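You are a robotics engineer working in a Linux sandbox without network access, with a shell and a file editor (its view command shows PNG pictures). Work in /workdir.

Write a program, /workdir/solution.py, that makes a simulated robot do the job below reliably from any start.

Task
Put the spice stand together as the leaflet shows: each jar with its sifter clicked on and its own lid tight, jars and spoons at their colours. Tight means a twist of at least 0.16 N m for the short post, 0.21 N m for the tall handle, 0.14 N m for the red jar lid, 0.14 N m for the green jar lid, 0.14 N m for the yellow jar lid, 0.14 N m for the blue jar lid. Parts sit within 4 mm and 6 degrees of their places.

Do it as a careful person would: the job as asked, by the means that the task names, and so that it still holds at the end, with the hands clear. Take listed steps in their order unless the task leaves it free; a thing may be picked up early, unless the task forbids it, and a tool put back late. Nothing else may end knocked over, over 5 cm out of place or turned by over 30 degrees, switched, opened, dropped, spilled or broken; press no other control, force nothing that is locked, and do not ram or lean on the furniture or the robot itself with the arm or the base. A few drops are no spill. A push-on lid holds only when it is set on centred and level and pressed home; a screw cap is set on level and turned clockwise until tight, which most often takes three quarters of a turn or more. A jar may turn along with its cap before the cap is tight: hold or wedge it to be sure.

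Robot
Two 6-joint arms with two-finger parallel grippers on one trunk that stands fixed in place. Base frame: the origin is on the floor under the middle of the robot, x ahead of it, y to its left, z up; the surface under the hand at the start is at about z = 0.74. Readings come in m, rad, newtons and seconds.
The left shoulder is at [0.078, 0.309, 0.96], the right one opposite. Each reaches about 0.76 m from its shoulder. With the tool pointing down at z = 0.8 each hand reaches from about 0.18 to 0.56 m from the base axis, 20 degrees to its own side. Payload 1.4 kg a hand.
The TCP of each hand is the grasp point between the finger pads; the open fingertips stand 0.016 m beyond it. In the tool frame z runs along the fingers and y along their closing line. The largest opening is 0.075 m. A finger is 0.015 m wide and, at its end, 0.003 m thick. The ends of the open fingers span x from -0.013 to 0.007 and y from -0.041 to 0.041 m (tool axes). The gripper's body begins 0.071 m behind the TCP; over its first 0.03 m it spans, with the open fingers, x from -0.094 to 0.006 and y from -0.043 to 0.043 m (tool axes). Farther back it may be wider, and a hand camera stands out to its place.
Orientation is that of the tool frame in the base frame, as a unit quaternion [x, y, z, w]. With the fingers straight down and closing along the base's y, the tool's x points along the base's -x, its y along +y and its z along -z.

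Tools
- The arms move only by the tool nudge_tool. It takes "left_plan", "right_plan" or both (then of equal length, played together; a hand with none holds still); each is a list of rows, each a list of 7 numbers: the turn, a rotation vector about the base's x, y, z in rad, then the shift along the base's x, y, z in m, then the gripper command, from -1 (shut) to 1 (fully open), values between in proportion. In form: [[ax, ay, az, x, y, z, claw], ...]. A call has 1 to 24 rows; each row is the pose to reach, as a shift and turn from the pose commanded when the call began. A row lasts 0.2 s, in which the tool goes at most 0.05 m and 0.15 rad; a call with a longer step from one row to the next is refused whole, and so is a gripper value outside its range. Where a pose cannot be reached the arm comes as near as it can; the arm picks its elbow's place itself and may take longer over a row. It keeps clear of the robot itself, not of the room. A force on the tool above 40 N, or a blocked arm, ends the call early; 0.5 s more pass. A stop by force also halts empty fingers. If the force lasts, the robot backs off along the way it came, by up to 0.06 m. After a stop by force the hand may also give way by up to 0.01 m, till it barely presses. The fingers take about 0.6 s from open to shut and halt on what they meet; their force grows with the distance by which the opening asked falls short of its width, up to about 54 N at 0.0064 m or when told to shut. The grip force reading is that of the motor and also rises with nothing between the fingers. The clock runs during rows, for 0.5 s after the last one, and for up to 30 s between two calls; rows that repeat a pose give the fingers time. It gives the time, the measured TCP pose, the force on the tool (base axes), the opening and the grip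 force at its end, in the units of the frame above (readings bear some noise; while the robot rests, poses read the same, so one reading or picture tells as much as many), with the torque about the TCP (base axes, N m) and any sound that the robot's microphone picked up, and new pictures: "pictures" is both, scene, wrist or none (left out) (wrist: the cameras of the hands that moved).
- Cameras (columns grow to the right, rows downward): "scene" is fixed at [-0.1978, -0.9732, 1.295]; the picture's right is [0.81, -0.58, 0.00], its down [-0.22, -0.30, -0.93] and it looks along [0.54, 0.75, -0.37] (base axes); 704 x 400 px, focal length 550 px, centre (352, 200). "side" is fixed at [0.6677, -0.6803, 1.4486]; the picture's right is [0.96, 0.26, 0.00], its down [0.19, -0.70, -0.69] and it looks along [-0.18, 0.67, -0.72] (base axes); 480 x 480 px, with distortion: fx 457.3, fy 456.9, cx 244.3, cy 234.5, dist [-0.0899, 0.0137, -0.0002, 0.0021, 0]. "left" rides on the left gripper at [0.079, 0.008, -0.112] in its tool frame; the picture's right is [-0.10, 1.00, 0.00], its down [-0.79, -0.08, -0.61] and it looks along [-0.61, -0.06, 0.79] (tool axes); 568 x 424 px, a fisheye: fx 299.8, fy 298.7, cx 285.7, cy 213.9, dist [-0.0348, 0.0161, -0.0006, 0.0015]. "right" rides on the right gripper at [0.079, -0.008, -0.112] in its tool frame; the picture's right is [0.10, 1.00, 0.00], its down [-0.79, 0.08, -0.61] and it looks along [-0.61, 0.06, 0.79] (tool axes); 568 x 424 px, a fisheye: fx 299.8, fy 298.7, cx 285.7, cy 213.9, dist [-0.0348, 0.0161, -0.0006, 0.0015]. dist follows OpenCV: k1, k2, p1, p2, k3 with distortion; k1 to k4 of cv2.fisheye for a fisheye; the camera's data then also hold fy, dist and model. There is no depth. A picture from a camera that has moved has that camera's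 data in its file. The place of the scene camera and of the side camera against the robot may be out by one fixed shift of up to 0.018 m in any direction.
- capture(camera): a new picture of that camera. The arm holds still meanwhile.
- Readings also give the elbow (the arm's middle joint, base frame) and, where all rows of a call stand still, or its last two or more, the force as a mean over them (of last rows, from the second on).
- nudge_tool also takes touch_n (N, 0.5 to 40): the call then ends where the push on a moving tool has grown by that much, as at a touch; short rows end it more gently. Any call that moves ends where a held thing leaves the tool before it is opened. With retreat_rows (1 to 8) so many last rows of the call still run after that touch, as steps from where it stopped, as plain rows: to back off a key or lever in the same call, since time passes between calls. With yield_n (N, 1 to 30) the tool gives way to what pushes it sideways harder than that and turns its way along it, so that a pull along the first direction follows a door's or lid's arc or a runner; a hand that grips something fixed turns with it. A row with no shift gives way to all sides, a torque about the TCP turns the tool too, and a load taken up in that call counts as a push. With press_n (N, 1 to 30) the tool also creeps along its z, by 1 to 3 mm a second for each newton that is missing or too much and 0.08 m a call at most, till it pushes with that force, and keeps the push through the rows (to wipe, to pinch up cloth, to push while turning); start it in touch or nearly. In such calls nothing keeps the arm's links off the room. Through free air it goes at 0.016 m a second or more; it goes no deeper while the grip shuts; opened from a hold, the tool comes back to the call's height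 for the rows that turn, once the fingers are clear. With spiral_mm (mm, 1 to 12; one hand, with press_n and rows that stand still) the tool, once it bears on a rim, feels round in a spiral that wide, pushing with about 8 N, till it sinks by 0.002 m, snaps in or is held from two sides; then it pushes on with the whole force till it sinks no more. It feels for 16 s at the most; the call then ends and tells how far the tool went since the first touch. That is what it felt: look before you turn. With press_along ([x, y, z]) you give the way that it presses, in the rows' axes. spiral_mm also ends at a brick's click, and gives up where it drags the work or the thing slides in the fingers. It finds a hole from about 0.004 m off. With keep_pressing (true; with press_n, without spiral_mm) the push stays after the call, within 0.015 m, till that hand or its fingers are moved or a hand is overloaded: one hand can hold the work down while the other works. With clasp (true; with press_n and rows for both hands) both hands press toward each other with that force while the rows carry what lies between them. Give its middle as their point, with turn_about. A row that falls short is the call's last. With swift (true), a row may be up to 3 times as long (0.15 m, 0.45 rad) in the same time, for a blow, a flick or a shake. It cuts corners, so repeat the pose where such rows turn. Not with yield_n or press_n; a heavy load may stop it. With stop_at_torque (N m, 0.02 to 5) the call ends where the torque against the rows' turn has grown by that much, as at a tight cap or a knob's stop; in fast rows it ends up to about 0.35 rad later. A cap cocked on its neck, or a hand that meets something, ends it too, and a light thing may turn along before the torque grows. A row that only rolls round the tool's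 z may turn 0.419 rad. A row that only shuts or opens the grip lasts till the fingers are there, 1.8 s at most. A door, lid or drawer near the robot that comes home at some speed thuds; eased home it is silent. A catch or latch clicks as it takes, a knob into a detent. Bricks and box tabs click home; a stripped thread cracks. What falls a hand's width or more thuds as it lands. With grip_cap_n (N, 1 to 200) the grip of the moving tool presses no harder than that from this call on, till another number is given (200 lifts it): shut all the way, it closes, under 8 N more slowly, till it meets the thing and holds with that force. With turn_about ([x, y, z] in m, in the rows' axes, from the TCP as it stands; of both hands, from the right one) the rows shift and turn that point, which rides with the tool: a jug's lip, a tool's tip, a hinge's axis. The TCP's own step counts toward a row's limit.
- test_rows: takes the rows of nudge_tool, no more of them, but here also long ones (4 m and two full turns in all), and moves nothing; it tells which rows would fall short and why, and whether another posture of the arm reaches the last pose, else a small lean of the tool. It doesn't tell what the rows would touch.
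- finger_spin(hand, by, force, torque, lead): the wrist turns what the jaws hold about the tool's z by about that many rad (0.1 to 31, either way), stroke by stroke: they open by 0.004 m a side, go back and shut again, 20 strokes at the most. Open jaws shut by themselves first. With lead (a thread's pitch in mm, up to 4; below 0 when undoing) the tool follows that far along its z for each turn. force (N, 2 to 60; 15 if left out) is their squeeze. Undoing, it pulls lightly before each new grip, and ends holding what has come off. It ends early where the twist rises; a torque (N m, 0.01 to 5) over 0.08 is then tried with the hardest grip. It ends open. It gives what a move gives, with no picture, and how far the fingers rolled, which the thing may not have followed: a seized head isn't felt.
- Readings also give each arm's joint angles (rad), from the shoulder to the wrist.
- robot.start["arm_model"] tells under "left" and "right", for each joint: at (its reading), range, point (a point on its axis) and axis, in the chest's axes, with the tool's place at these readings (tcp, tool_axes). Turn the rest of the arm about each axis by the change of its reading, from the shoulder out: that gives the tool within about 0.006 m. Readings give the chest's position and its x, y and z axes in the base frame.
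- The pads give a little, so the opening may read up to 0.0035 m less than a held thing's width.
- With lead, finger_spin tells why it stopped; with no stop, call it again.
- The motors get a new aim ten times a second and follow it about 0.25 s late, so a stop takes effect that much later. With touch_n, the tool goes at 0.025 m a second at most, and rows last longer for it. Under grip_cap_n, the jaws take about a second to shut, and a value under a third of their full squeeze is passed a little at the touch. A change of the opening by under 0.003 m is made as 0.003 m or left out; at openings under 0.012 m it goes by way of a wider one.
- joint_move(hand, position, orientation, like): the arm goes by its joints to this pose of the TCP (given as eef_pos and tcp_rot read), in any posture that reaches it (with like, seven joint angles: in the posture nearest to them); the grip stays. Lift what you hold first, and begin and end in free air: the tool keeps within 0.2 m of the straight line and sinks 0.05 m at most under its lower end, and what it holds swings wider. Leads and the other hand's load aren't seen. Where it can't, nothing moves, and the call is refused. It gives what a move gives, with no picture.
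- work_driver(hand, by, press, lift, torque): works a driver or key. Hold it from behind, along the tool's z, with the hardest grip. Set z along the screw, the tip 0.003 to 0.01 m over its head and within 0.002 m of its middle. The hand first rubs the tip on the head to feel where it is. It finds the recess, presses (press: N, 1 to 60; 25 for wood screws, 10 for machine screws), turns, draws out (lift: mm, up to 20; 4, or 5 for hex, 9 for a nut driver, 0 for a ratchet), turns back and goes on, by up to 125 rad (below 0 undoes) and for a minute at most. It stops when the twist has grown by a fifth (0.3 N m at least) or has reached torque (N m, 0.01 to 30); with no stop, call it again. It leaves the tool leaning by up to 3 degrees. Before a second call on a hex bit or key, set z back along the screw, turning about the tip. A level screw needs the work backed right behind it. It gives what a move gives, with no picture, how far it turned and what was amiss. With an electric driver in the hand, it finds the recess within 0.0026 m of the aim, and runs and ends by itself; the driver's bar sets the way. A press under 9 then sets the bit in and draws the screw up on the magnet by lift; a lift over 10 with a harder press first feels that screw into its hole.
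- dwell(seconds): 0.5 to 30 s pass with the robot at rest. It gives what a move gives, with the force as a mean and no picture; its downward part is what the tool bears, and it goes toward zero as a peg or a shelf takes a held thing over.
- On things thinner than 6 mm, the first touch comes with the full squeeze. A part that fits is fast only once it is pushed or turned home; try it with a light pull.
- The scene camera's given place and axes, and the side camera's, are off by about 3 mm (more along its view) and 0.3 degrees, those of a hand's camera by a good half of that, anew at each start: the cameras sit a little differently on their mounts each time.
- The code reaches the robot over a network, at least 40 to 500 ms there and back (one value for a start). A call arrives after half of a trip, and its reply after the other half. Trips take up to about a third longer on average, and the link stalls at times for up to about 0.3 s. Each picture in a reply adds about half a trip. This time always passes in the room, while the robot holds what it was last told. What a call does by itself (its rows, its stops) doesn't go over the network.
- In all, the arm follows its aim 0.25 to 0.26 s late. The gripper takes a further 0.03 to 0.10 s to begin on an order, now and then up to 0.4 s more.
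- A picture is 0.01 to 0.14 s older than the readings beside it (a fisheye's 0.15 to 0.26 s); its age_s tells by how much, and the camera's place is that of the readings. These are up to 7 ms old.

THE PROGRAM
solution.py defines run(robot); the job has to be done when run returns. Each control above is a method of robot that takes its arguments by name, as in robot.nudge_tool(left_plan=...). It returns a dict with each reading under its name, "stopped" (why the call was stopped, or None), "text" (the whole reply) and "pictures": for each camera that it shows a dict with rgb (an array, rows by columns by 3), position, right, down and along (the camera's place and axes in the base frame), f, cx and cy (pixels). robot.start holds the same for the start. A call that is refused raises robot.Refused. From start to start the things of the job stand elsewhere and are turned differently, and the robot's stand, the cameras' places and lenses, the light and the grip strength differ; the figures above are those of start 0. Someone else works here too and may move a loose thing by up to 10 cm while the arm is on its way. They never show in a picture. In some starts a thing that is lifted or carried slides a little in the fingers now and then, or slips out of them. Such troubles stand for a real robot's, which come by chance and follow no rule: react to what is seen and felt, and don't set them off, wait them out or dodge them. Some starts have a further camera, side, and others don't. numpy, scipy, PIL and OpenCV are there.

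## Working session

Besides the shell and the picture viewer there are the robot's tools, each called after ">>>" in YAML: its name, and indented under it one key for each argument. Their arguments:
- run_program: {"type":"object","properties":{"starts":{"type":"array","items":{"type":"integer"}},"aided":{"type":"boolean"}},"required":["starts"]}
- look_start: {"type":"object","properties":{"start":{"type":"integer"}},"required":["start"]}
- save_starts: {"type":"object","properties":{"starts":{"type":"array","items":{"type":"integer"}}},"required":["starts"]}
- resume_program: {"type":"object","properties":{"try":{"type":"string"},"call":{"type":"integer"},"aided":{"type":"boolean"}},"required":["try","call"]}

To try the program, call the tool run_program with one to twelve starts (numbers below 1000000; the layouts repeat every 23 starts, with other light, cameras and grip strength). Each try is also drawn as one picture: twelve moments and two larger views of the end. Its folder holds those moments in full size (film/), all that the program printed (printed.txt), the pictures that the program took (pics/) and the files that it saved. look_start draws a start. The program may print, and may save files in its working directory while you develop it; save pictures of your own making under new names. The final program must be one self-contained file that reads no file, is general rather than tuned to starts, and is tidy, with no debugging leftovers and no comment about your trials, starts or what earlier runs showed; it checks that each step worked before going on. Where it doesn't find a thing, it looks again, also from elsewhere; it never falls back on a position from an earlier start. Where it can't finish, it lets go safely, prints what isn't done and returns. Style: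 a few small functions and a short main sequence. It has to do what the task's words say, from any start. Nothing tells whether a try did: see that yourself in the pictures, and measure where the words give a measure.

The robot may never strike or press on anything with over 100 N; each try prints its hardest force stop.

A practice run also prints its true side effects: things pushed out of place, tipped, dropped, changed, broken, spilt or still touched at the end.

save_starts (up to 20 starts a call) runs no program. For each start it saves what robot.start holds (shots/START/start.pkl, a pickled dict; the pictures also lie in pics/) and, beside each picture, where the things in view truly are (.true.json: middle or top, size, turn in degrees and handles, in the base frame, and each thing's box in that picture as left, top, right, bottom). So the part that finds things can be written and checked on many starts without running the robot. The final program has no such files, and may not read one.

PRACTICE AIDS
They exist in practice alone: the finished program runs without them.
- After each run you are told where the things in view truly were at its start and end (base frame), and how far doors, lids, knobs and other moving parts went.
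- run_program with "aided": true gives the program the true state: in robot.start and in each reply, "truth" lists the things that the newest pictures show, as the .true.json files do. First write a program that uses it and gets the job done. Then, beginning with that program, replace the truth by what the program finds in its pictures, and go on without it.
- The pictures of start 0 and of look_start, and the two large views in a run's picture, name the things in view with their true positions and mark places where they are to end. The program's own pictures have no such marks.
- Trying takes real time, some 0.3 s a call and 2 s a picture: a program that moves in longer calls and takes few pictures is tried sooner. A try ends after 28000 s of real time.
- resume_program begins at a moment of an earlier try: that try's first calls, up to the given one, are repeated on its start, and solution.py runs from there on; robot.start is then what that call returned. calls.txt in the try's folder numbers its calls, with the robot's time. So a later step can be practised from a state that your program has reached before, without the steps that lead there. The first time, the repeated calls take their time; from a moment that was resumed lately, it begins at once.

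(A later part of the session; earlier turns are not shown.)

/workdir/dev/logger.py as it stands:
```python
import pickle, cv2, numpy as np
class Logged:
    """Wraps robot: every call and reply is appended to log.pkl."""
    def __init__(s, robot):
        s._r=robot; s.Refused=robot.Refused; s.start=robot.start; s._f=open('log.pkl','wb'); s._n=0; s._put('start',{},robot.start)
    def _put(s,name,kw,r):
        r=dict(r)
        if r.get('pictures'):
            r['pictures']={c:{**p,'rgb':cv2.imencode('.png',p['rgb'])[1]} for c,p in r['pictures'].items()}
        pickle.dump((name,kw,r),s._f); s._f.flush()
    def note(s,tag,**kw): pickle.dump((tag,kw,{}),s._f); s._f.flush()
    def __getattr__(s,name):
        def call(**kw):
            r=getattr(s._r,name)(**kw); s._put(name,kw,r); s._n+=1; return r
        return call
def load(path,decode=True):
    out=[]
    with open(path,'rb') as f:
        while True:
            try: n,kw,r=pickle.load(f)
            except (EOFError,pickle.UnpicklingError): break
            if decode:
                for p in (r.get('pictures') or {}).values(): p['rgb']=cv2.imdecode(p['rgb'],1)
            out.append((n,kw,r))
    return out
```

>>> run_program:
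  starts: [0,2,3,4,5,11,12,14,16,20,21,22]
  aided: true

```text
start 0: the program ran to its end; ended at 48 s after 20 calls; force stops 0; side effects: none; picture: runs/009_start0/film.png
truly, at the start (base frame, m): spice stand base middle [0.499, -0.066, 0.754], turned -89.0 degrees; holder plate middle [0.664, 0.133, 0.763], turned -87.0 degrees; paprika spice jar middle [0.364, -0.202, 0.785], turned 170.0 degrees; red measuring spoon middle [0.369, 0.142, 0.746], turned -170.0 degrees; sage spice jar middle [0.476, -0.197, 0.785], turned -96.0 degrees; green measuring spoon middle [0.432, 0.171, 0.746], turned -176.0 degrees; mustard spice jar middle [0.598, -0.253, 0.785], turned -66.0 degrees; yellow measuring spoon middle [0.493, 0.155, 0.745], turned 179.0 degrees; allspice spice jar middle [0.63, -0.095, 0.785], turned -21.0 degrees; blue measuring spoon middle [0.54, 0.166, 0.745], turned 168.0 degrees; short post middle [0.728, -0.205, 0.753], turned -90.0 degrees; tall handle middle [0.718, -0.025, 0.753], turned 13.0 degrees; white sifter middle [0.372, 0.044, 0.744], turned -84.0 degrees; red jar lid middle [0.588, -0.339, 0.75], turned -97.0 degrees; white sifter middle [0.45, 0.058, 0.744], turned 82.0 degrees; green jar lid middle [0.696, -0.314, 0.75], turned -90.0 degrees
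truly, at the end (base frame, m): spice stand base middle [0.499, -0.066, 0.754], turned -89.0 degrees; holder plate middle [0.664, 0.133, 0.763], turned -87.0 degrees; paprika spice jar middle [0.364, -0.202, 0.785], turned 170.0 degrees; red measuring spoon middle [0.369, 0.142, 0.746], turned -170.0 degrees; sage spice jar middle [0.476, -0.197, 0.785], turned -96.0 degrees; green measuring spoon middle [0.432, 0.171, 0.746], turned -176.0 degrees; mustard spice jar middle [0.598, -0.253, 0.785], turned -66.0 degrees; yellow measuring spoon middle [0.493, 0.155, 0.745], turned 179.0 degrees; allspice spice jar middle [0.63, -0.095, 0.785], turned -21.0 degrees; blue measuring spoon middle [0.54, 0.166, 0.745], turned 168.0 degrees; short post middle [0.728, -0.205, 0.753], turned -90.0 degrees; tall handle middle [0.718, -0.025, 0.753], turned 13.0 degrees; white sifter middle [0.372, 0.044, 0.744], turned -84.0 degrees; red jar lid middle [0.588, -0.339, 0.75], turned -97.0 degrees; white sifter middle [0.45, 0.058, 0.744], turned 82.0 degrees; green jar lid middle [0.696, -0.314, 0.75], turned -90.0 degrees

start 2: the program ran to its end; ended at 50 s after 20 calls; force stops 0; side effects: none; picture: runs/009_start2/film.png
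truly, at the start (base frame, m): spice stand base middle [0.506, -0.078, 0.754], turned -89.0 degrees; holder plate middle [0.576, 0.129, 0.763], turned -173.0 degrees; paprika spice jar middle [0.367, -0.153, 0.785], turned 11.0 degrees; red measuring spoon middle [0.385, 0.165, 0.746], turned 178.0 degrees; sage spice jar middle [0.496, -0.231, 0.785], turned -85.0 degrees; green measuring spoon middle [0.437, 0.16, 0.746], turned 180.0 degrees; mustard spice jar middle [0.603, -0.231, 0.785], turned -58.0 degrees; yellow measuring spoon middle [0.491, 0.164, 0.746], turned 179.0 degrees; allspice spice jar middle [0.646, -0.013, 0.785], turned -64.0 degrees; blue measuring spoon middle [0.554, 0.174, 0.745], turned -173.0 degrees; short post middle [0.732, -0.032, 0.753], turned -91.0 degrees; tall handle middle [0.725, -0.346, 0.753], turned -82.0 degrees; white sifter middle [0.361, 0.052, 0.744], turned 16.0 degrees; red jar lid middle [0.539, -0.323, 0.75], turned -16.0 degrees; white sifter middle [0.44, 0.067, 0.744], turned 68.0 degrees; green jar lid middle [0.755, -0.24, 0.75], turned -23.0 degrees
truly, at the end (base frame, m): spice stand base middle [0.506, -0.078, 0.754], turned -89.0 degrees; holder plate middle [0.576, 0.129, 0.763], turned -173.0 degrees; paprika spice jar middle [0.367, -0.153, 0.785], turned 11.0 degrees; red measuring spoon middle [0.385, 0.165, 0.746], turned 178.0 degrees; sage spice jar middle [0.496, -0.231, 0.785], turned -85.0 degrees; green measuring spoon middle [0.437, 0.16, 0.746], turned 180.0 degrees; mustard spice jar middle [0.603, -0.231, 0.785], turned -58.0 degrees; yellow measuring spoon middle [0.491, 0.164, 0.746], turned 179.0 degrees; allspice spice jar middle [0.646, -0.013, 0.785], turned -64.0 degrees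; blue measuring spoon middle [0.554, 0.174, 0.745], turned -173.0 degrees; short post middle [0.732, -0.032, 0.753], turned -91.0 degrees; tall handle middle [0.725, -0.346, 0.753], turned -82.0 degrees; white sifter middle [0.361, 0.052, 0.744], turned 16.0 degrees; red jar lid middle [0.539, -0.323, 0.75], turned -16.0 degrees; white sifter middle [0.44, 0.067, 0.744], turned 68.0 degrees; green jar lid middle [0.755, -0.24, 0.75], turned -23.0 degrees

start 3: the program ran to its end; ended at 47 s after 20 calls; force stops 0; side effects: none; picture: runs/009_start3/film.png
truly, at the start (base frame, m): spice stand base middle [0.458, -0.016, 0.754], turned 177.0 degrees; holder plate middle [0.68, 0.173, 0.763], turned -93.0 degrees; paprika spice jar middle [0.394, -0.178, 0.785], turned -97.0 degrees; red measuring spoon middle [0.374, 0.198, 0.746], turned 175.0 degrees; sage spice jar middle [0.54, -0.203, 0.785], turned -83.0 degrees; green measuring spoon middle [0.437, 0.21, 0.746], turned 180.0 degrees; mustard spice jar middle [0.609, -0.112, 0.785], turned -9.0 degrees; yellow measuring spoon middle [0.486, 0.19, 0.745], turned 171.0 degrees; allspice spice jar middle [0.71, -0.112, 0.785], turned -97.0 degrees; blue measuring spoon middle [0.547, 0.22, 0.745], turned -172.0 degrees; short post middle [0.64, -0.015, 0.753], turned -180.0 degrees; tall handle middle [0.682, 0.042, 0.753], turned -98.0 degrees; white sifter middle [0.38, 0.105, 0.744], turned 90.0 degrees; red jar lid middle [0.595, -0.275, 0.75], turned 17.0 degrees; white sifter middle [0.444, 0.105, 0.744], turned 90.0 degrees; green jar lid middle [0.73, -0.252, 0.75], turned -89.0 degrees
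truly, at the end (base frame, m): spice stand base middle [0.458, -0.016, 0.754], turned 177.0 degrees; holder plate middle [0.68, 0.173, 0.763], turned -93.0 degrees; paprika spice jar middle [0.394, -0.178, 0.785], turned -97.0 degrees; red measuring spoon middle [0.374, 0.198, 0.746], turned 175.0 degrees; sage spice jar middle [0.54, -0.203, 0.785], turned -83.0 degrees; green measuring spoon middle [0.437, 0.21, 0.746], turned 180.0 degrees; mustard spice jar middle [0.609, -0.112, 0.785], turned -9.0 degrees; yellow measuring spoon middle [0.486, 0.19, 0.745], turned 171.0 degrees; allspice spice jar middle [0.71, -0.112, 0.785], turned -97.0 degrees; blue measuring spoon middle [0.547, 0.22, 0.745], turned -172.0 degrees; short post middle [0.64, -0.015, 0.753], turned -180.0 degrees; tall handle middle [0.682, 0.042, 0.753], turned -98.0 degrees; white sifter middle [0.38, 0.105, 0.744], turned 90.0 degrees; red jar lid middle [0.595, -0.275, 0.75], turned 17.0 degrees; white sifter middle [0.444, 0.105, 0.744], turned 90.0 degrees; green jar lid middle [0.73, -0.252, 0.75], turned -89.0 degrees

start 4: the program ran to its end; ended at 44 s after 20 calls; force stops 0; side effects: none; picture: runs/009_start4/film.png
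truly, at the start (base frame, m): spice stand base middle [0.462, 0.019, 0.754], turned 48.0 degrees; holder plate middle [0.405, 0.229, 0.763], turned -44.0 degrees; paprika spice jar middle [0.377, -0.134, 0.785], turned -42.0 degrees; red measuring spoon middle [0.196, 0.056, 0.746], turned -134.0 degrees; sage spice jar middle [0.438, -0.175, 0.785], turned 0.0 degrees; green measuring spoon middle [0.225, 0.108, 0.746], turned -134.0 degrees; mustard spice jar middle [0.541, -0.103, 0.785], turned -69.0 degrees; yellow measuring spoon middle [0.271, 0.132, 0.745], turned -134.0 degrees; allspice spice jar middle [0.645, 0.0, 0.785], turned 75.0 degrees; blue measuring spoon middle [0.287, 0.172, 0.745], turned -133.0 degrees; short post middle [0.737, 0.036, 0.753], turned 71.0 degrees; tall handle middle [0.585, 0.105, 0.753], turned -13.0 degrees; white sifter middle [0.311, -0.061, 0.744], turned -16.0 degrees; red jar lid middle [0.653, -0.107, 0.75], turned 144.0 degrees; white sifter middle [0.305, 0.034, 0.744], turned 135.0 degrees; green jar lid middle [0.753, -0.045, 0.75], turned -39.0 degrees
truly, at the end (base frame, m): spice stand base middle [0.462, 0.019, 0.754], turned 48.0 degrees; holder plate middle [0.405, 0.229, 0.763], turned -44.0 degrees; paprika spice jar middle [0.377, -0.134, 0.785], turned -42.0 degrees; red measuring spoon middle [0.196, 0.056, 0.746], turned -134.0 degrees; sage spice jar middle [0.438, -0.175, 0.785], turned 0.0 degrees; green measuring spoon middle [0.225, 0.108, 0.746], turned -134.0 degrees; mustard spice jar middle [0.541, -0.103, 0.785], turned -69.0 degrees; yellow measuring spoon middle [0.271, 0.132, 0.745], turned -134.0 degrees; allspice spice jar middle [0.645, 0.0, 0.785], turned 75.0 degrees; blue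 measuring spoon middle [0.287, 0.172, 0.745], turned -133.0 degrees; short post middle [0.737, 0.036, 0.753], turned 71.0 degrees; tall handle middle [0.585, 0.105, 0.753], turned -13.0 degrees; white sifter middle [0.311, -0.061, 0.744], turned -16.0 degrees; red jar lid middle [0.653, -0.107, 0.75], turned 144.0 degrees; white sifter middle [0.305, 0.034, 0.744], turned 135.0 degrees; green jar lid middle [0.753, -0.045, 0.75], turned -39.0 degrees

start 5: the program ran to its end; ended at 44 s after 20 calls; force stops 0; side effects: none; picture: runs/009_start5/film.png
truly, at the start (base frame, m): spice stand base middle [0.451, -0.004, 0.754], turned -42.0 degrees; holder plate middle [0.414, 0.244, 0.763], turned -45.0 degrees; paprika spice jar middle [0.385, -0.132, 0.785], turned 7.0 degrees; red measuring spoon middle [0.233, 0.015, 0.746], turned -147.0 degrees; sage spice jar middle [0.496, -0.14, 0.785], turned -49.0 degrees; green measuring spoon middle [0.231, 0.104, 0.746], turned -135.0 degrees; mustard spice jar middle [0.556, -0.089, 0.785], turned -20.0 degrees; yellow measuring spoon middle [0.265, 0.147, 0.745], turned -130.0 degrees; allspice spice jar middle [0.637, -0.003, 0.785], turned -143.0 degrees; blue measuring spoon middle [0.317, 0.171, 0.745], turned -135.0 degrees; short post middle [0.576, 0.144, 0.753], turned -50.0 degrees; tall handle middle [0.436, -0.207, 0.753], turned 171.0 degrees; white sifter middle [0.292, -0.074, 0.744], turned 105.0 degrees; red jar lid middle [0.647, -0.147, 0.75], turned 137.0 degrees; white sifter middle [0.31, 0.035, 0.744], turned 135.0 degrees; green jar lid middle [0.683, -0.058, 0.75], turned 107.0 degrees
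truly, at the end (base frame, m): spice stand base middle [0.451, -0.004, 0.754], turned -42.0 degrees; holder plate middle [0.414, 0.244, 0.763], turned -45.0 degrees; paprika spice jar middle [0.385, -0.132, 0.785], turned 7.0 degrees; red measuring spoon middle [0.233, 0.015, 0.746], turned -147.0 degrees; sage spice jar middle [0.496, -0.14, 0.785], turned -49.0 degrees; green measuring spoon middle [0.231, 0.104, 0.746], turned -135.0 degrees; mustard spice jar middle [0.556, -0.089, 0.785], turned -20.0 degrees; yellow measuring spoon middle [0.265, 0.147, 0.745], turned -130.0 degrees; allspice spice jar middle [0.637, -0.003, 0.785], turned -143.0 degrees; blue measuring spoon middle [0.317, 0.171, 0.745], turned -135.0 degrees; short post middle [0.576, 0.144, 0.753], turned -50.0 degrees; tall handle middle [0.436, -0.207, 0.753], turned 171.0 degrees; white sifter middle [0.292, -0.074, 0.744], turned 105.0 degrees; red jar lid middle [0.647, -0.147, 0.75], turned 137.0 degrees; white sifter middle [0.31, 0.035, 0.744], turned 135.0 degrees; green jar lid middle [0.683, -0.058, 0.75], turned 107.0 degrees

start 11: the program ran to its end; ended at 45 s after 20 calls; force stops 0; side effects: none; picture: runs/009_start11/film.png
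truly, at the start (base frame, m): spice stand base middle [0.507, 0.089, 0.754], turned -47.0 degrees; holder plate middle [0.374, 0.247, 0.761], turned -52.0 degrees; paprika spice jar middle [0.438, -0.104, 0.785], turned 74.0 degrees; red measuring spoon middle [0.203, 0.087, 0.746], turned -134.0 degrees; sage spice jar middle [0.534, -0.073, 0.785], turned -54.0 degrees; green measuring spoon middle [0.272, 0.188, 0.746], turned -129.0 degrees; mustard spice jar middle [0.594, -0.022, 0.785], turned -40.0 degrees; yellow measuring spoon middle [0.302, 0.23, 0.745], turned -129.0 degrees; allspice spice jar middle [0.681, -0.008, 0.785], turned -56.0 degrees; blue measuring spoon middle [0.33, 0.268, 0.745], turned -129.0 degrees; short post middle [0.646, 0.113, 0.753], turned -42.0 degrees; tall handle middle [0.402, -0.006, 0.753], turned -86.0 degrees; white sifter middle [0.298, 0.003, 0.744], turned 130.0 degrees; red jar lid middle [0.641, -0.074, 0.75], turned 133.0 degrees; white sifter middle [0.333, 0.092, 0.744], turned 134.0 degrees; green jar lid middle [0.738, 0.072, 0.75], turned -157.0 degrees
truly, at the end (base frame, m): spice stand base middle [0.507, 0.089, 0.754], turned -47.0 degrees; holder plate middle [0.374, 0.247, 0.761], turned -52.0 degrees; paprika spice jar middle [0.438, -0.104, 0.785], turned 74.0 degrees; red measuring spoon middle [0.203, 0.087, 0.746], turned -134.0 degrees; sage spice jar middle [0.534, -0.073, 0.785], turned -54.0 degrees; green measuring spoon middle [0.272, 0.188, 0.746], turned -129.0 degrees; mustard spice jar middle [0.594, -0.022, 0.785], turned -40.0 degrees; yellow measuring spoon middle [0.302, 0.23, 0.745], turned -129.0 degrees; allspice spice jar middle [0.681, -0.008, 0.785], turned -56.0 degrees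; blue measuring spoon middle [0.33, 0.268, 0.745], turned -129.0 degrees; short post middle [0.646, 0.113, 0.753], turned -42.0 degrees; tall handle middle [0.402, -0.006, 0.753], turned -86.0 degrees; white sifter middle [0.298, 0.003, 0.744], turned 130.0 degrees; red jar lid middle [0.641, -0.074, 0.75], turned 133.0 degrees; white sifter middle [0.333, 0.092, 0.744], turned 134.0 degrees; green jar lid middle [0.738, 0.072, 0.75], turned -157.0 degrees

start 12: the program ran to its end; ended at 49 s after 20 calls; force stops 0; side effects: none; picture: runs/009_start12/film.png
truly, at the start (base frame, m): spice stand base middle [0.475, 0.009, 0.754], turned -37.0 degrees; holder plate middle [0.414, 0.244, 0.763], turned -45.0 degrees; paprika spice jar middle [0.418, -0.14, 0.785], turned -173.0 degrees; red measuring spoon middle [0.229, 0.006, 0.746], turned -127.0 degrees; sage spice jar middle [0.474, -0.213, 0.785], turned -72.0 degrees; green measuring spoon middle [0.241, 0.089, 0.746], turned -138.0 degrees; mustard spice jar middle [0.583, -0.086, 0.785], turned -18.0 degrees; yellow measuring spoon middle [0.265, 0.142, 0.745], turned -135.0 degrees; allspice spice jar middle [0.664, 0.095, 0.785], turned 134.0 degrees; blue measuring spoon middle [0.291, 0.181, 0.745], turned -140.0 degrees; short post middle [0.551, 0.218, 0.753], turned 90.0 degrees; tall handle middle [0.601, 0.15, 0.753], turned -17.0 degrees; white sifter middle [0.362, -0.084, 0.744], turned -83.0 degrees; red jar lid middle [0.686, -0.028, 0.75], turned 103.0 degrees; white sifter middle [0.32, 0.037, 0.744], turned 135.0 degrees; green jar lid middle [0.67, -0.128, 0.75], turned 146.0 degrees
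truly, at the end (base frame, m): spice stand base middle [0.475, 0.009, 0.754], turned -37.0 degrees; holder plate middle [0.414, 0.244, 0.763], turned -45.0 degrees; paprika spice jar middle [0.418, -0.14, 0.785], turned -173.0 degrees; red measuring spoon middle [0.229, 0.006, 0.746], turned -127.0 degrees; sage spice jar middle [0.474, -0.213, 0.785], turned -72.0 degrees; green measuring spoon middle [0.241, 0.089, 0.746], turned -138.0 degrees; mustard spice jar middle [0.583, -0.086, 0.785], turned -18.0 degrees; yellow measuring spoon middle [0.265, 0.142, 0.745], turned -135.0 degrees; allspice spice jar middle [0.664, 0.095, 0.785], turned 134.0 degrees; blue measuring spoon middle [0.291, 0.181, 0.745], turned -140.0 degrees; short post middle [0.551, 0.218, 0.753], turned 90.0 degrees; tall handle middle [0.601, 0.15, 0.753], turned -17.0 degrees; white sifter middle [0.362, -0.084, 0.744], turned -83.0 degrees; red jar lid middle [0.686, -0.028, 0.75], turned 103.0 degrees; white sifter middle [0.32, 0.037, 0.744], turned 135.0 degrees; green jar lid middle [0.67, -0.128, 0.75], turned 146.0 degrees

start 14: the program ran to its end; ended at 48 s after 20 calls; force stops 0; side effects: none; picture: runs/009_start14/film.png
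truly, at the start (base frame, m): spice stand base middle [0.515, -0.036, 0.754], turned -90.0 degrees; holder plate middle [0.697, 0.151, 0.763], turned -88.0 degrees; paprika spice jar middle [0.384, -0.194, 0.785], turned 5.0 degrees; red measuring spoon middle [0.359, 0.22, 0.746], turned -179.0 degrees; sage spice jar middle [0.38, -0.115, 0.785], turned -95.0 degrees; green measuring spoon middle [0.429, 0.218, 0.746], turned 175.0 degrees; mustard spice jar middle [0.502, -0.178, 0.785], turned 102.0 degrees; yellow measuring spoon middle [0.48, 0.205, 0.745], turned 178.0 degrees; allspice spice jar middle [0.619, -0.185, 0.785], turned -157.0 degrees; blue measuring spoon middle [0.57, 0.198, 0.745], turned -174.0 degrees; short post middle [0.742, -0.083, 0.753], turned -166.0 degrees; tall handle middle [0.375, 0.021, 0.753], turned 170.0 degrees; white sifter middle [0.368, 0.113, 0.744], turned 22.0 degrees; red jar lid middle [0.66, -0.297, 0.75], turned 3.0 degrees; white sifter middle [0.438, 0.106, 0.744], turned 107.0 degrees; green jar lid middle [0.709, -0.224, 0.75], turned 63.0 degrees
truly, at the end (base frame, m): spice stand base middle [0.515, -0.036, 0.754], turned -90.0 degrees; holder plate middle [0.697, 0.151, 0.763], turned -88.0 degrees; paprika spice jar middle [0.384, -0.194, 0.785], turned 5.0 degrees; red measuring spoon middle [0.359, 0.22, 0.746], turned -179.0 degrees; sage spice jar middle [0.38, -0.115, 0.785], turned -95.0 degrees; green measuring spoon middle [0.429, 0.218, 0.746], turned 175.0 degrees; mustard spice jar middle [0.502, -0.178, 0.785], turned 102.0 degrees; yellow measuring spoon middle [0.48, 0.205, 0.745], turned 178.0 degrees; allspice spice jar middle [0.619, -0.185, 0.785], turned -157.0 degrees; blue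 measuring spoon middle [0.57, 0.198, 0.745], turned -174.0 degrees; short post middle [0.742, -0.083, 0.753], turned -166.0 degrees; tall handle middle [0.375, 0.021, 0.753], turned 170.0 degrees; white sifter middle [0.368, 0.113, 0.744], turned 22.0 degrees; red jar lid middle [0.66, -0.297, 0.75], turned 3.0 degrees; white sifter middle [0.438, 0.106, 0.744], turned 107.0 degrees; green jar lid middle [0.709, -0.224, 0.75], turned 63.0 degrees

start 16: the program ran to its end; ended at 50 s after 20 calls; force stops 0; side effects: none; picture: runs/009_start16/film.png
truly, at the start (base frame, m): spice stand base middle [0.352, 0.017, 0.754], turned -90.0 degrees; holder plate middle [0.466, 0.215, 0.763], turned -89.0 degrees; paprika spice jar middle [0.253, -0.139, 0.785], turned 15.0 degrees; red measuring spoon middle [0.227, 0.267, 0.746], turned 170.0 degrees; sage spice jar middle [0.318, -0.128, 0.785], turned -90.0 degrees; green measuring spoon middle [0.291, 0.25, 0.746], turned 176.0 degrees; mustard spice jar middle [0.458, -0.144, 0.785], turned -90.0 degrees; yellow measuring spoon middle [0.343, 0.27, 0.745], turned 178.0 degrees; allspice spice jar middle [0.583, -0.21, 0.785], turned 127.0 degrees; blue measuring spoon middle [0.419, 0.249, 0.745], turned -172.0 degrees; short post middle [0.498, 0.001, 0.753], turned -161.0 degrees; tall handle middle [0.547, -0.107, 0.753], turned -95.0 degrees; white sifter middle [0.225, 0.037, 0.744], turned 134.0 degrees; red jar lid middle [0.385, -0.177, 0.75], turned 104.0 degrees; white sifter middle [0.279, 0.139, 0.744], turned 164.0 degrees; green jar lid middle [0.461, -0.225, 0.75], turned 99.0 degrees
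truly, at the end (base frame, m): spice stand base middle [0.352, 0.017, 0.754], turned -90.0 degrees; holder plate middle [0.466, 0.215, 0.763], turned -89.0 degrees; paprika spice jar middle [0.253, -0.139, 0.785], turned 15.0 degrees; red measuring spoon middle [0.227, 0.267, 0.746], turned 170.0 degrees; sage spice jar middle [0.318, -0.128, 0.785], turned -90.0 degrees; green measuring spoon middle [0.291, 0.25, 0.746], turned 176.0 degrees; mustard spice jar middle [0.458, -0.144, 0.785], turned -90.0 degrees; yellow measuring spoon middle [0.343, 0.27, 0.745], turned 178.0 degrees; allspice spice jar middle [0.583, -0.21, 0.785], turned 127.0 degrees; blue measuring spoon middle [0.419, 0.249, 0.745], turned -172.0 degrees; short post middle [0.498, 0.001, 0.753], turned -161.0 degrees; tall handle middle [0.547, -0.107, 0.753], turned -95.0 degrees; white sifter middle [0.225, 0.037, 0.744], turned 134.0 degrees; red jar lid middle [0.385, -0.177, 0.75], turned 104.0 degrees; white sifter middle [0.279, 0.139, 0.744], turned 164.0 degrees; green jar lid middle [0.461, -0.225, 0.75], turned 99.0 degrees

start 20: the program ran to its end; ended at 44 s after 20 calls; force stops 0; side effects: none; picture: runs/009_start20/film.png
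truly, at the start (base frame, m): spice stand base middle [0.464, -0.031, 0.754], turned 88.0 degrees; holder plate middle [0.665, 0.18, 0.763], turned -90.0 degrees; paprika spice jar middle [0.389, -0.179, 0.785], turned -29.0 degrees; red measuring spoon middle [0.368, 0.218, 0.746], turned 171.0 degrees; sage spice jar middle [0.46, -0.192, 0.785], turned -88.0 degrees; green measuring spoon middle [0.44, 0.2, 0.746], turned -177.0 degrees; mustard spice jar middle [0.649, -0.087, 0.785], turned -4.0 degrees; yellow measuring spoon middle [0.493, 0.209, 0.745], turned 178.0 degrees; allspice spice jar middle [0.734, -0.185, 0.785], turned 14.0 degrees; blue measuring spoon middle [0.549, 0.213, 0.745], turned -171.0 degrees; short post middle [0.75, -0.017, 0.753], turned -19.0 degrees; tall handle middle [0.634, 0.019, 0.753], turned -96.0 degrees; white sifter middle [0.378, 0.095, 0.744], turned -8.0 degrees; red jar lid middle [0.613, -0.164, 0.75], turned 105.0 degrees; white sifter middle [0.446, 0.109, 0.744], turned 91.0 degrees; green jar lid middle [0.573, -0.299, 0.75], turned -73.0 degrees
truly, at the end (base frame, m): spice stand base middle [0.464, -0.031, 0.754], turned 88.0 degrees; holder plate middle [0.665, 0.18, 0.763], turned -90.0 degrees; paprika spice jar middle [0.389, -0.179, 0.785], turned -29.0 degrees; red measuring spoon middle [0.368, 0.218, 0.746], turned 171.0 degrees; sage spice jar middle [0.46, -0.192, 0.785], turned -88.0 degrees; green measuring spoon middle [0.44, 0.2, 0.746], turned -177.0 degrees; mustard spice jar middle [0.649, -0.087, 0.785], turned -4.0 degrees; yellow measuring spoon middle [0.493, 0.209, 0.745], turned 178.0 degrees; allspice spice jar middle [0.734, -0.185, 0.785], turned 14.0 degrees; blue measuring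 spoon middle [0.549, 0.213, 0.745], turned -171.0 degrees; short post middle [0.75, -0.017, 0.753], turned -19.0 degrees; tall handle middle [0.634, 0.019, 0.753], turned -96.0 degrees; white sifter middle [0.378, 0.095, 0.744], turned -8.0 degrees; red jar lid middle [0.613, -0.164, 0.75], turned 105.0 degrees; white sifter middle [0.446, 0.109, 0.744], turned 91.0 degrees; green jar lid middle [0.573, -0.299, 0.75], turned -73.0 degrees

start 21: the program ran to its end; ended at 49 s after 20 calls; force stops 0; side effects: none; picture: runs/009_start21/film.png
truly, at the start (base frame, m): spice stand base middle [0.502, -0.02, 0.754], turned -86.0 degrees; holder plate middle [0.563, 0.178, 0.76], turned -3.0 degrees; paprika spice jar middle [0.392, -0.158, 0.785], turned -84.0 degrees; red measuring spoon middle [0.367, 0.198, 0.746], turned -173.0 degrees; sage spice jar middle [0.475, -0.199, 0.785], turned -137.0 degrees; green measuring spoon middle [0.429, 0.196, 0.746], turned 179.0 degrees; mustard spice jar middle [0.554, -0.181, 0.785], turned -99.0 degrees; yellow measuring spoon middle [0.504, 0.217, 0.745], turned -179.0 degrees; allspice spice jar middle [0.703, -0.049, 0.785], turned -4.0 degrees; blue measuring spoon middle [0.551, 0.22, 0.745], turned -179.0 degrees; short post middle [0.377, 0.016, 0.753], turned 75.0 degrees; tall handle middle [0.678, -0.121, 0.753], turned -74.0 degrees; white sifter middle [0.366, 0.101, 0.744], turned 89.0 degrees; red jar lid middle [0.558, -0.256, 0.75], turned 77.0 degrees; white sifter middle [0.444, 0.105, 0.744], turned 90.0 degrees; green jar lid middle [0.673, -0.198, 0.75], turned 179.0 degrees
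truly, at the end (base frame, m): spice stand base middle [0.502, -0.02, 0.754], turned -86.0 degrees; holder plate middle [0.563, 0.178, 0.76], turned -3.0 degrees; paprika spice jar middle [0.392, -0.158, 0.785], turned -84.0 degrees; red measuring spoon middle [0.367, 0.198, 0.746], turned -173.0 degrees; sage spice jar middle [0.475, -0.199, 0.785], turned -137.0 degrees; green measuring spoon middle [0.429, 0.196, 0.746], turned 179.0 degrees; mustard spice jar middle [0.554, -0.181, 0.785], turned -99.0 degrees; yellow measuring spoon middle [0.504, 0.217, 0.745], turned -179.0 degrees; allspice spice jar middle [0.703, -0.049, 0.785], turned -4.0 degrees; blue measuring spoon middle [0.551, 0.22, 0.745], turned -179.0 degrees; short post middle [0.377, 0.016, 0.753], turned 75.0 degrees; tall handle middle [0.678, -0.121, 0.753], turned -74.0 degrees; white sifter middle [0.366, 0.101, 0.744], turned 89.0 degrees; red jar lid middle [0.558, -0.256, 0.75], turned 77.0 degrees; white sifter middle [0.444, 0.105, 0.744], turned 90.0 degrees; green jar lid middle [0.673, -0.198, 0.75], turned 179.0 degrees

start 22: the program ran to its end; ended at 50 s after 20 calls; force stops 0; side effects: none; picture: runs/009_start22/film.png
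truly, at the start (base frame, m): spice stand base middle [0.375, -0.095, 0.754], turned -93.0 degrees; holder plate middle [0.507, 0.104, 0.763], turned -90.0 degrees; paprika spice jar middle [0.212, -0.213, 0.785], turned -95.0 degrees; red measuring spoon middle [0.217, 0.148, 0.746], turned 176.0 degrees; sage spice jar middle [0.311, -0.237, 0.785], turned 127.0 degrees; green measuring spoon middle [0.274, 0.172, 0.746], turned 176.0 degrees; mustard spice jar middle [0.427, -0.233, 0.785], turned -91.0 degrees; yellow measuring spoon middle [0.338, 0.17, 0.745], turned 180.0 degrees; allspice spice jar middle [0.627, -0.26, 0.785], turned 142.0 degrees; blue measuring spoon middle [0.381, 0.137, 0.745], turned 177.0 degrees; short post middle [0.236, 0.044, 0.753], turned -91.0 degrees; tall handle middle [0.551, -0.352, 0.753], turned -21.0 degrees; white sifter middle [0.236, -0.101, 0.744], turned -105.0 degrees; red jar lid middle [0.511, -0.224, 0.75], turned 113.0 degrees; white sifter middle [0.297, 0.07, 0.744], turned 21.0 degrees; green jar lid middle [0.408, -0.321, 0.75], turned 84.0 degrees
truly, at the end (base frame, m): spice stand base middle [0.375, -0.095, 0.754], turned -93.0 degrees; holder plate middle [0.507, 0.104, 0.763], turned -90.0 degrees; paprika spice jar middle [0.212, -0.213, 0.785], turned -95.0 degrees; red measuring spoon middle [0.217, 0.148, 0.746], turned 176.0 degrees; sage spice jar middle [0.311, -0.237, 0.785], turned 127.0 degrees; green measuring spoon middle [0.274, 0.172, 0.746], turned 176.0 degrees; mustard spice jar middle [0.427, -0.233, 0.785], turned -91.0 degrees; yellow measuring spoon middle [0.338, 0.17, 0.745], turned 180.0 degrees; allspice spice jar middle [0.627, -0.26, 0.785], turned 142.0 degrees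; blue measuring spoon middle [0.381, 0.137, 0.745], turned 177.0 degrees; short post middle [0.236, 0.044, 0.753], turned -91.0 degrees; tall handle middle [0.551, -0.352, 0.753], turned -21.0 degrees; white sifter middle [0.236, -0.101, 0.744], turned -105.0 degrees; red jar lid middle [0.511, -0.224, 0.75], turned 113.0 degrees; white sifter middle [0.297, 0.07, 0.744], turned 21.0 degrees; green jar lid middle [0.408, -0.321, 0.75], turned 84.0 degrees
```

```bash
cd /workdir; cat > /tmp/v.py <<'E'
import sys; sys.path.insert(0,'/workdir/dev')
from logger import load
import cv2,numpy as np
L=load('runs/009_start4/log.pkl')
ims=[p['rgb'][...,::-1] for n,k,r in L[1:] for p in (r.get('pictures') or {}).values()]
ims=[cv2.resize(i,None,fx=.8,fy=.8,interpolation=cv2.INTER_AREA) for i in ims]
cv2.imwrite('pics/a.png',np.vstack([np.hstack(ims[i:i+4]) for i in range(0,16,4)]))
print(len(ims),L[3][2]['text'][-900:])
E
python3 /tmp/v.py
```

```text
16 time_s: 4.4
left_eef_pos: [0.2447, 0.3425, 0.9992]
left_tcp_rot: [-0.111, 0.994, 0.007, 0.005]
left_force: [3.9, -0.2, 1.1]
left_moment: [0.08, -0.07, 0.05]
left_finger_gap: 0.075
left_grasp_force: 0.0
left_joint angles: [-0.215, -0.154, 0.0, 1.888, 1.396, 1.585, 0.007]
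left_elbow: [0.04, 0.2959, 1.2208]
right_eef_pos: [0.2762, -0.2024, 0.9997]
right_tcp_rot: [-0.214, 0.977, 0.001, -0.003]
right_force: [-1.0, -1.2, 0.3]
right_moment: [-0.03, 0.06, 0.07]
right_finger_gap: 0.075
right_grasp_force: 0.1
right_joint angles: [0.422, 0.04, 0.0, 1.707, 1.4, 1.567, -0.009]
right_elbow: [0.0879, -0.2868, 1.224]
right joints allow a turn about the tool's z of: [2.094, -2.094]
chest position: [0.0003, -0.0001, 0.9601]
chest axes: [[1.0, 0.0, 0.0], [0.0, 1.0, 0.0], [0.0, 0.0, 1.0]]
```

View /workdir/pics/a.png

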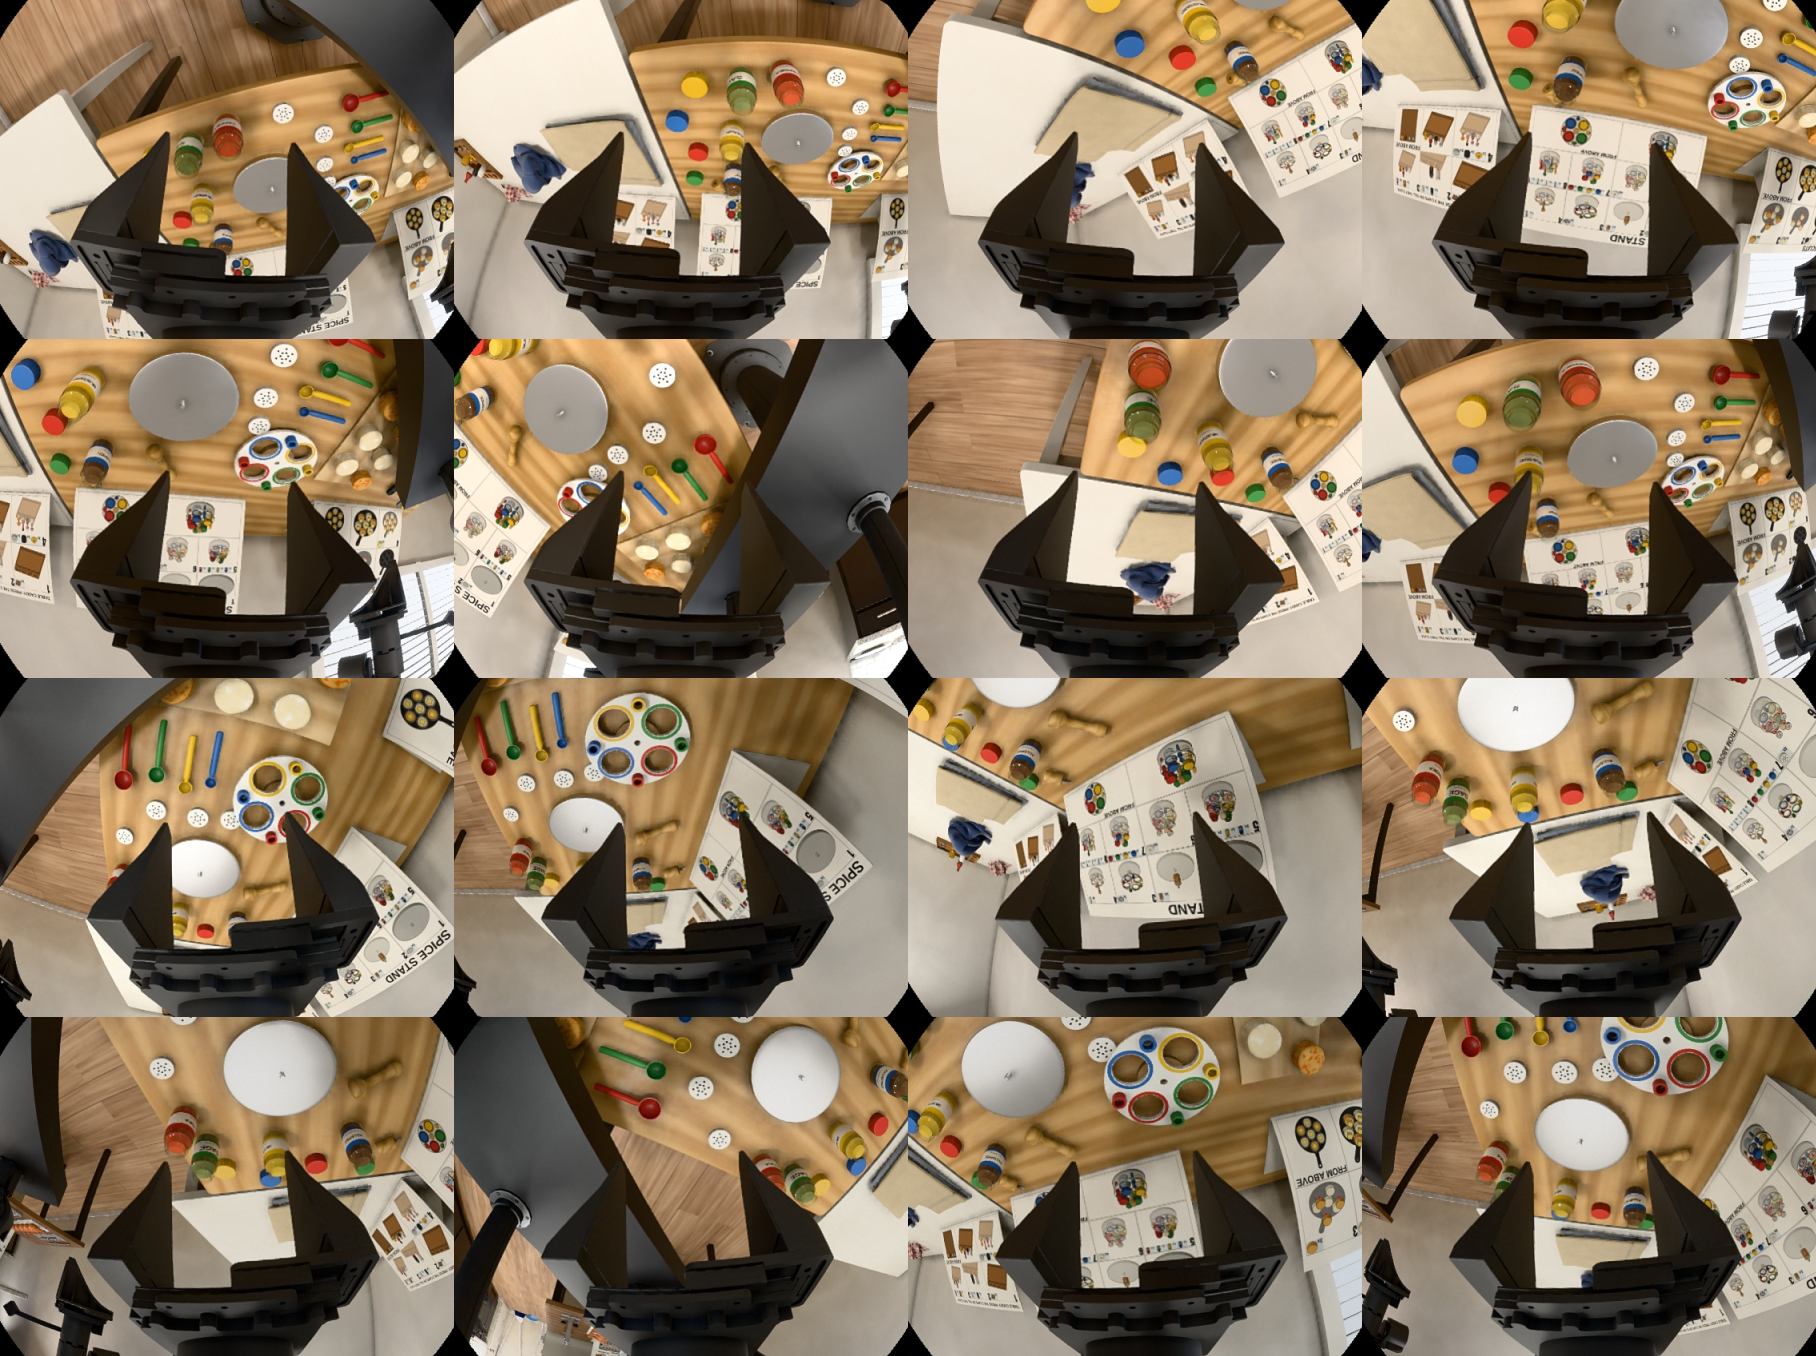

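```bash
cd /workdir; cat dev/measure3.py; cd dev; timeout 300 python3 measure3.py | tail -50
```

```text
from measure0 import *
D=pickle.load(open('D1.pkl','rb'))
np.set_printoptions(precision=2,suppress=True,linewidth=190)
def grav(h,q):
    tool,pts,ax=chain(h,q)
    coms=[(1,(pts[1]+pts[2])/2,1.3),(2,(pts[2]+pts[3])/2,0.9),(3,(pts[3]+pts[4])/2,.45),(4,pts[4],.4),(5,pts[4]+tool[:3,2]*.06,.6)]
    return np.array([sum(m*np.cross(c-pts[j],[0,0,-9.81])@ax[j] for k,c,m in coms if k>=j) for j in range(6)])
for s in (0,23,46):
  for h in SIDE:
    d=[x for x in D if x['s']==s and x['h']==h and x['med']<.4]
    q=np.array([read_joints(x['rd'],h) for x in d]); G=np.array([grav(h,a) for a in q])
    M=[inv(read_pose(x['rd'],h))@x['read'] for x in d]; M=M[0]
    sg=np.sign(np.diff(q,axis=0,prepend=q[:1]))
    def err(T,x):
        E=inv(x['T'])@T; return np.r_[rotvec(E[:3,:3]),E[:3,3]]
    e0=np.array([err(x['read'],x) for x in d])
    print(s,h,len(d),'raw rms deg',np.degrees(np.sqrt((e0[:,:3]**2).mean(0))),'mm',np.sqrt((e0[:,3:]**2).mean(0))*1000)
    for name in ('off','off+grav','off+grav+sgn','all'):
        def f(p,raw=False):
            out=[]
            for a,g,k,x in zip(q,G,sg,d):
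                dq=p[:6]+(name!='off')*p[18:24]*g+('sgn' in name or name=='all')*p[24:30]*np.tanh(g/.05)+(name=='all')*p[30:36]*k
                T=frame(turn(p[6:9]),p[9:12])@x['read']@inv(M)@inv(fk(h,a))@fk(h,a+dq)@M@frame(turn(p[12:15]),p[15:18])
                out.append(err(T,x))
            out=np.array(out)
            return out if raw else np.r_[(out/([.003]*3+[.001]*3)).ravel(),p/np.r_[[.05]*6,[.003]*3,[.002]*3,[.003]*3,[.002]*3,[.05]*18]]
        r=least_squares(f,np.zeros(36),loss='soft_l1'); e=f(r.x,True); p=r.x
        print('   %-13s'%name,'deg',np.degrees(np.sqrt((e[:,:3]**2).mean(0))),'mm',np.sqrt((e[:,3:]**2).mean(0))*1000)
        if name=='all': print('      off',np.degrees(p[:6]),'base',np.degrees(p[6:9]),p[9:12]*1e3,'cam',np.degrees(p[12:15]),p[15:18]*1e3,'\n      grav',np.degrees(p[18:24]),'sgn',np.degrees(p[24:30]),'dir',np.degrees(p[30:36]))
print(G.mean(0),G.std(0))
0 left 44 raw rms deg [1.01 2.92 3.53] mm [7.8  1.96 1.09]
   off           deg [0.15 0.19 0.13] mm [0.8  0.92 0.52]
   off+grav      deg [0.12 0.16 0.12] mm [0.77 0.93 0.52]
   off+grav+sgn  deg [0.1  0.15 0.12] mm [0.75 0.93 0.53]
   all           deg [0.09 0.11 0.1 ] mm [0.76 0.8  0.41]
      off [-0.03  0.38 -0.31  0.18  0.65 -4.05] base [ 0.09 -0.58 -0.09] [11.23 -0.83 -1.65] cam [-0.35  0.07  0.09] [-1.02 -0.13 -0.51] 
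      grav [-0.    0.02  0.06  0.52 -0.58  0.  ] sgn [ 0.    0.38 -0.31  1.05  0.19 -0.  ] dir [-0.12 -0.03  0.06  0.03 -0.08 -0.04]
0 right 43 raw rms deg [0.98 1.28 1.59] mm [3.1  2.53 2.76]
   off           deg [0.15 0.18 0.18] mm [0.63 0.72 0.71]
   off+grav      deg [0.11 0.16 0.16] mm [0.65 0.69 0.76]
   off+grav+sgn  deg [0.11 0.15 0.16] mm [0.66 0.7  0.76]
   all           deg [0.1  0.14 0.12] mm [0.59 0.62 0.62]
      off [-0.38  0.11 -0.57  0.54 -1.41 -1.71] base [-0.01 -0.99  0.08] [21.24 -0.16 -3.85] cam [-0.26 -0.05 -0.08] [ 2.31  1.35 -2.11] 
      grav [ 0.    0.04  0.24  0.28  0.5  -0.  ] sgn [-0.    0.11 -0.57  1.04  0.04  0.  ] dir [-0.11 -0.05 -0.   -0.02 -0.07 -0.05]
23 left 44 raw rms deg [1.16 2.85 3.42] mm [8.79 2.29 1.07]
   off           deg [0.23 0.45 0.39] mm [1.05 1.39 0.8 ]
   off+grav      deg [0.22 0.43 0.38] mm [1.05 1.38 0.8 ]
   off+grav+sgn  deg [0.21 0.41 0.38] mm [1.03 1.38 0.81]
   all           deg [0.19 0.36 0.24] mm [1.07 1.29 0.74]
      off [ 0.05  0.27  0.11  0.9   0.85 -3.87] base [ 0.09 -0.28 -0.08] [ 6.36  0.35 -2.23] cam [-0.25  0.08  0.08] [-0.1   0.63  0.03] 
      grav [-0.    0.02 -0.2   0.49 -1.09 -0.  ] sgn [-0.    0.27  0.11  0.81  0.29  0.  ] dir [-0.16 -0.06 -0.07 -0.07 -0.14 -0.28]
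23 right 44 raw rms deg [1.03 1.36 1.69] mm [7.26 3.19 3.62]
   off           deg [0.31 0.55 0.58] mm [2.05 1.15 1.18]
   off+grav      deg [0.27 0.53 0.58] mm [2.08 1.1  1.17]
   off+grav+sgn  deg [0.27 0.53 0.58] mm [2.08 1.1  1.17]
   all           deg [0.21 0.38 0.42] mm [1.8  0.94 0.89]
      off [-0.43 -0.07  0.12  1.03 -1.27 -1.96] base [ 0.02 -0.78  0.08] [18.89 -0.61 -7.03] cam [-0.27  0.06  0.05] [-0.27  0.51  0.38] 
      grav [-0.    0.07 -0.17  0.45  0.83 -0.  ] sgn [ 0.   -0.07  0.12  1.14 -0.05  0.  ] dir [-0.16 -0.1  -0.13 -0.19 -0.19 -0.49]
46 left 44 raw rms deg [0.95 2.91 3.64] mm [10.17  1.84  2.36]
   off           deg [0.12 0.19 0.11] mm [0.76 0.86 0.53]
   off+grav      deg [0.1  0.16 0.11] mm [0.75 0.86 0.54]
   off+grav+sgn  deg [0.09 0.16 0.11] mm [0.74 0.87 0.55]
   all           deg [0.09 0.13 0.09] mm [0.7  0.73 0.46]
      off [-0.07  0.38 -0.13  0.54  0.65 -4.2 ] base [ 0.1  -0.61 -0.1 ] [11.73 -0.83 -0.85] cam [-0.41  0.13  0.09] [ 0.75 -0.76 -2.21] 
      grav [-0.    0.01  0.    0.41 -0.16  0.  ] sgn [ 0.    0.38 -0.13  0.62  0.13 -0.  ] dir [-0.11 -0.04  0.02  0.   -0.06 -0.03]
46 right 44 raw rms deg [0.98 1.44 1.67] mm [4.39 3.8  2.77]
   off           deg [0.13 0.16 0.14] mm [0.6  0.68 0.65]
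   off+grav      deg [0.1  0.14 0.12] mm [0.65 0.63 0.68]
   off+grav+sgn  deg [0.09 0.14 0.12] mm [0.66 0.63 0.68]
   all           deg [0.07 0.12 0.1 ] mm [0.61 0.43 0.52]
      off [-0.35  0.03 -0.29  0.78 -1.3  -1.98] base [ 0.04 -0.91  0.07] [19.79 -0.98 -4.25] cam [-0.26  0.02 -0.03] [ 2.73  2.57 -0.31] 
      grav [-0.    0.05  0.12  0.36  0.58 -0.  ] sgn [-0.    0.03 -0.29  0.87  0.    0.  ] dir [-0.1  -0.05 -0.01 -0.02 -0.07 -0.07]
[ 0.    8.48  4.94  0.42  0.02 -0.  ] [0.   1.87 0.12 0.2  0.07 0.  ]
```

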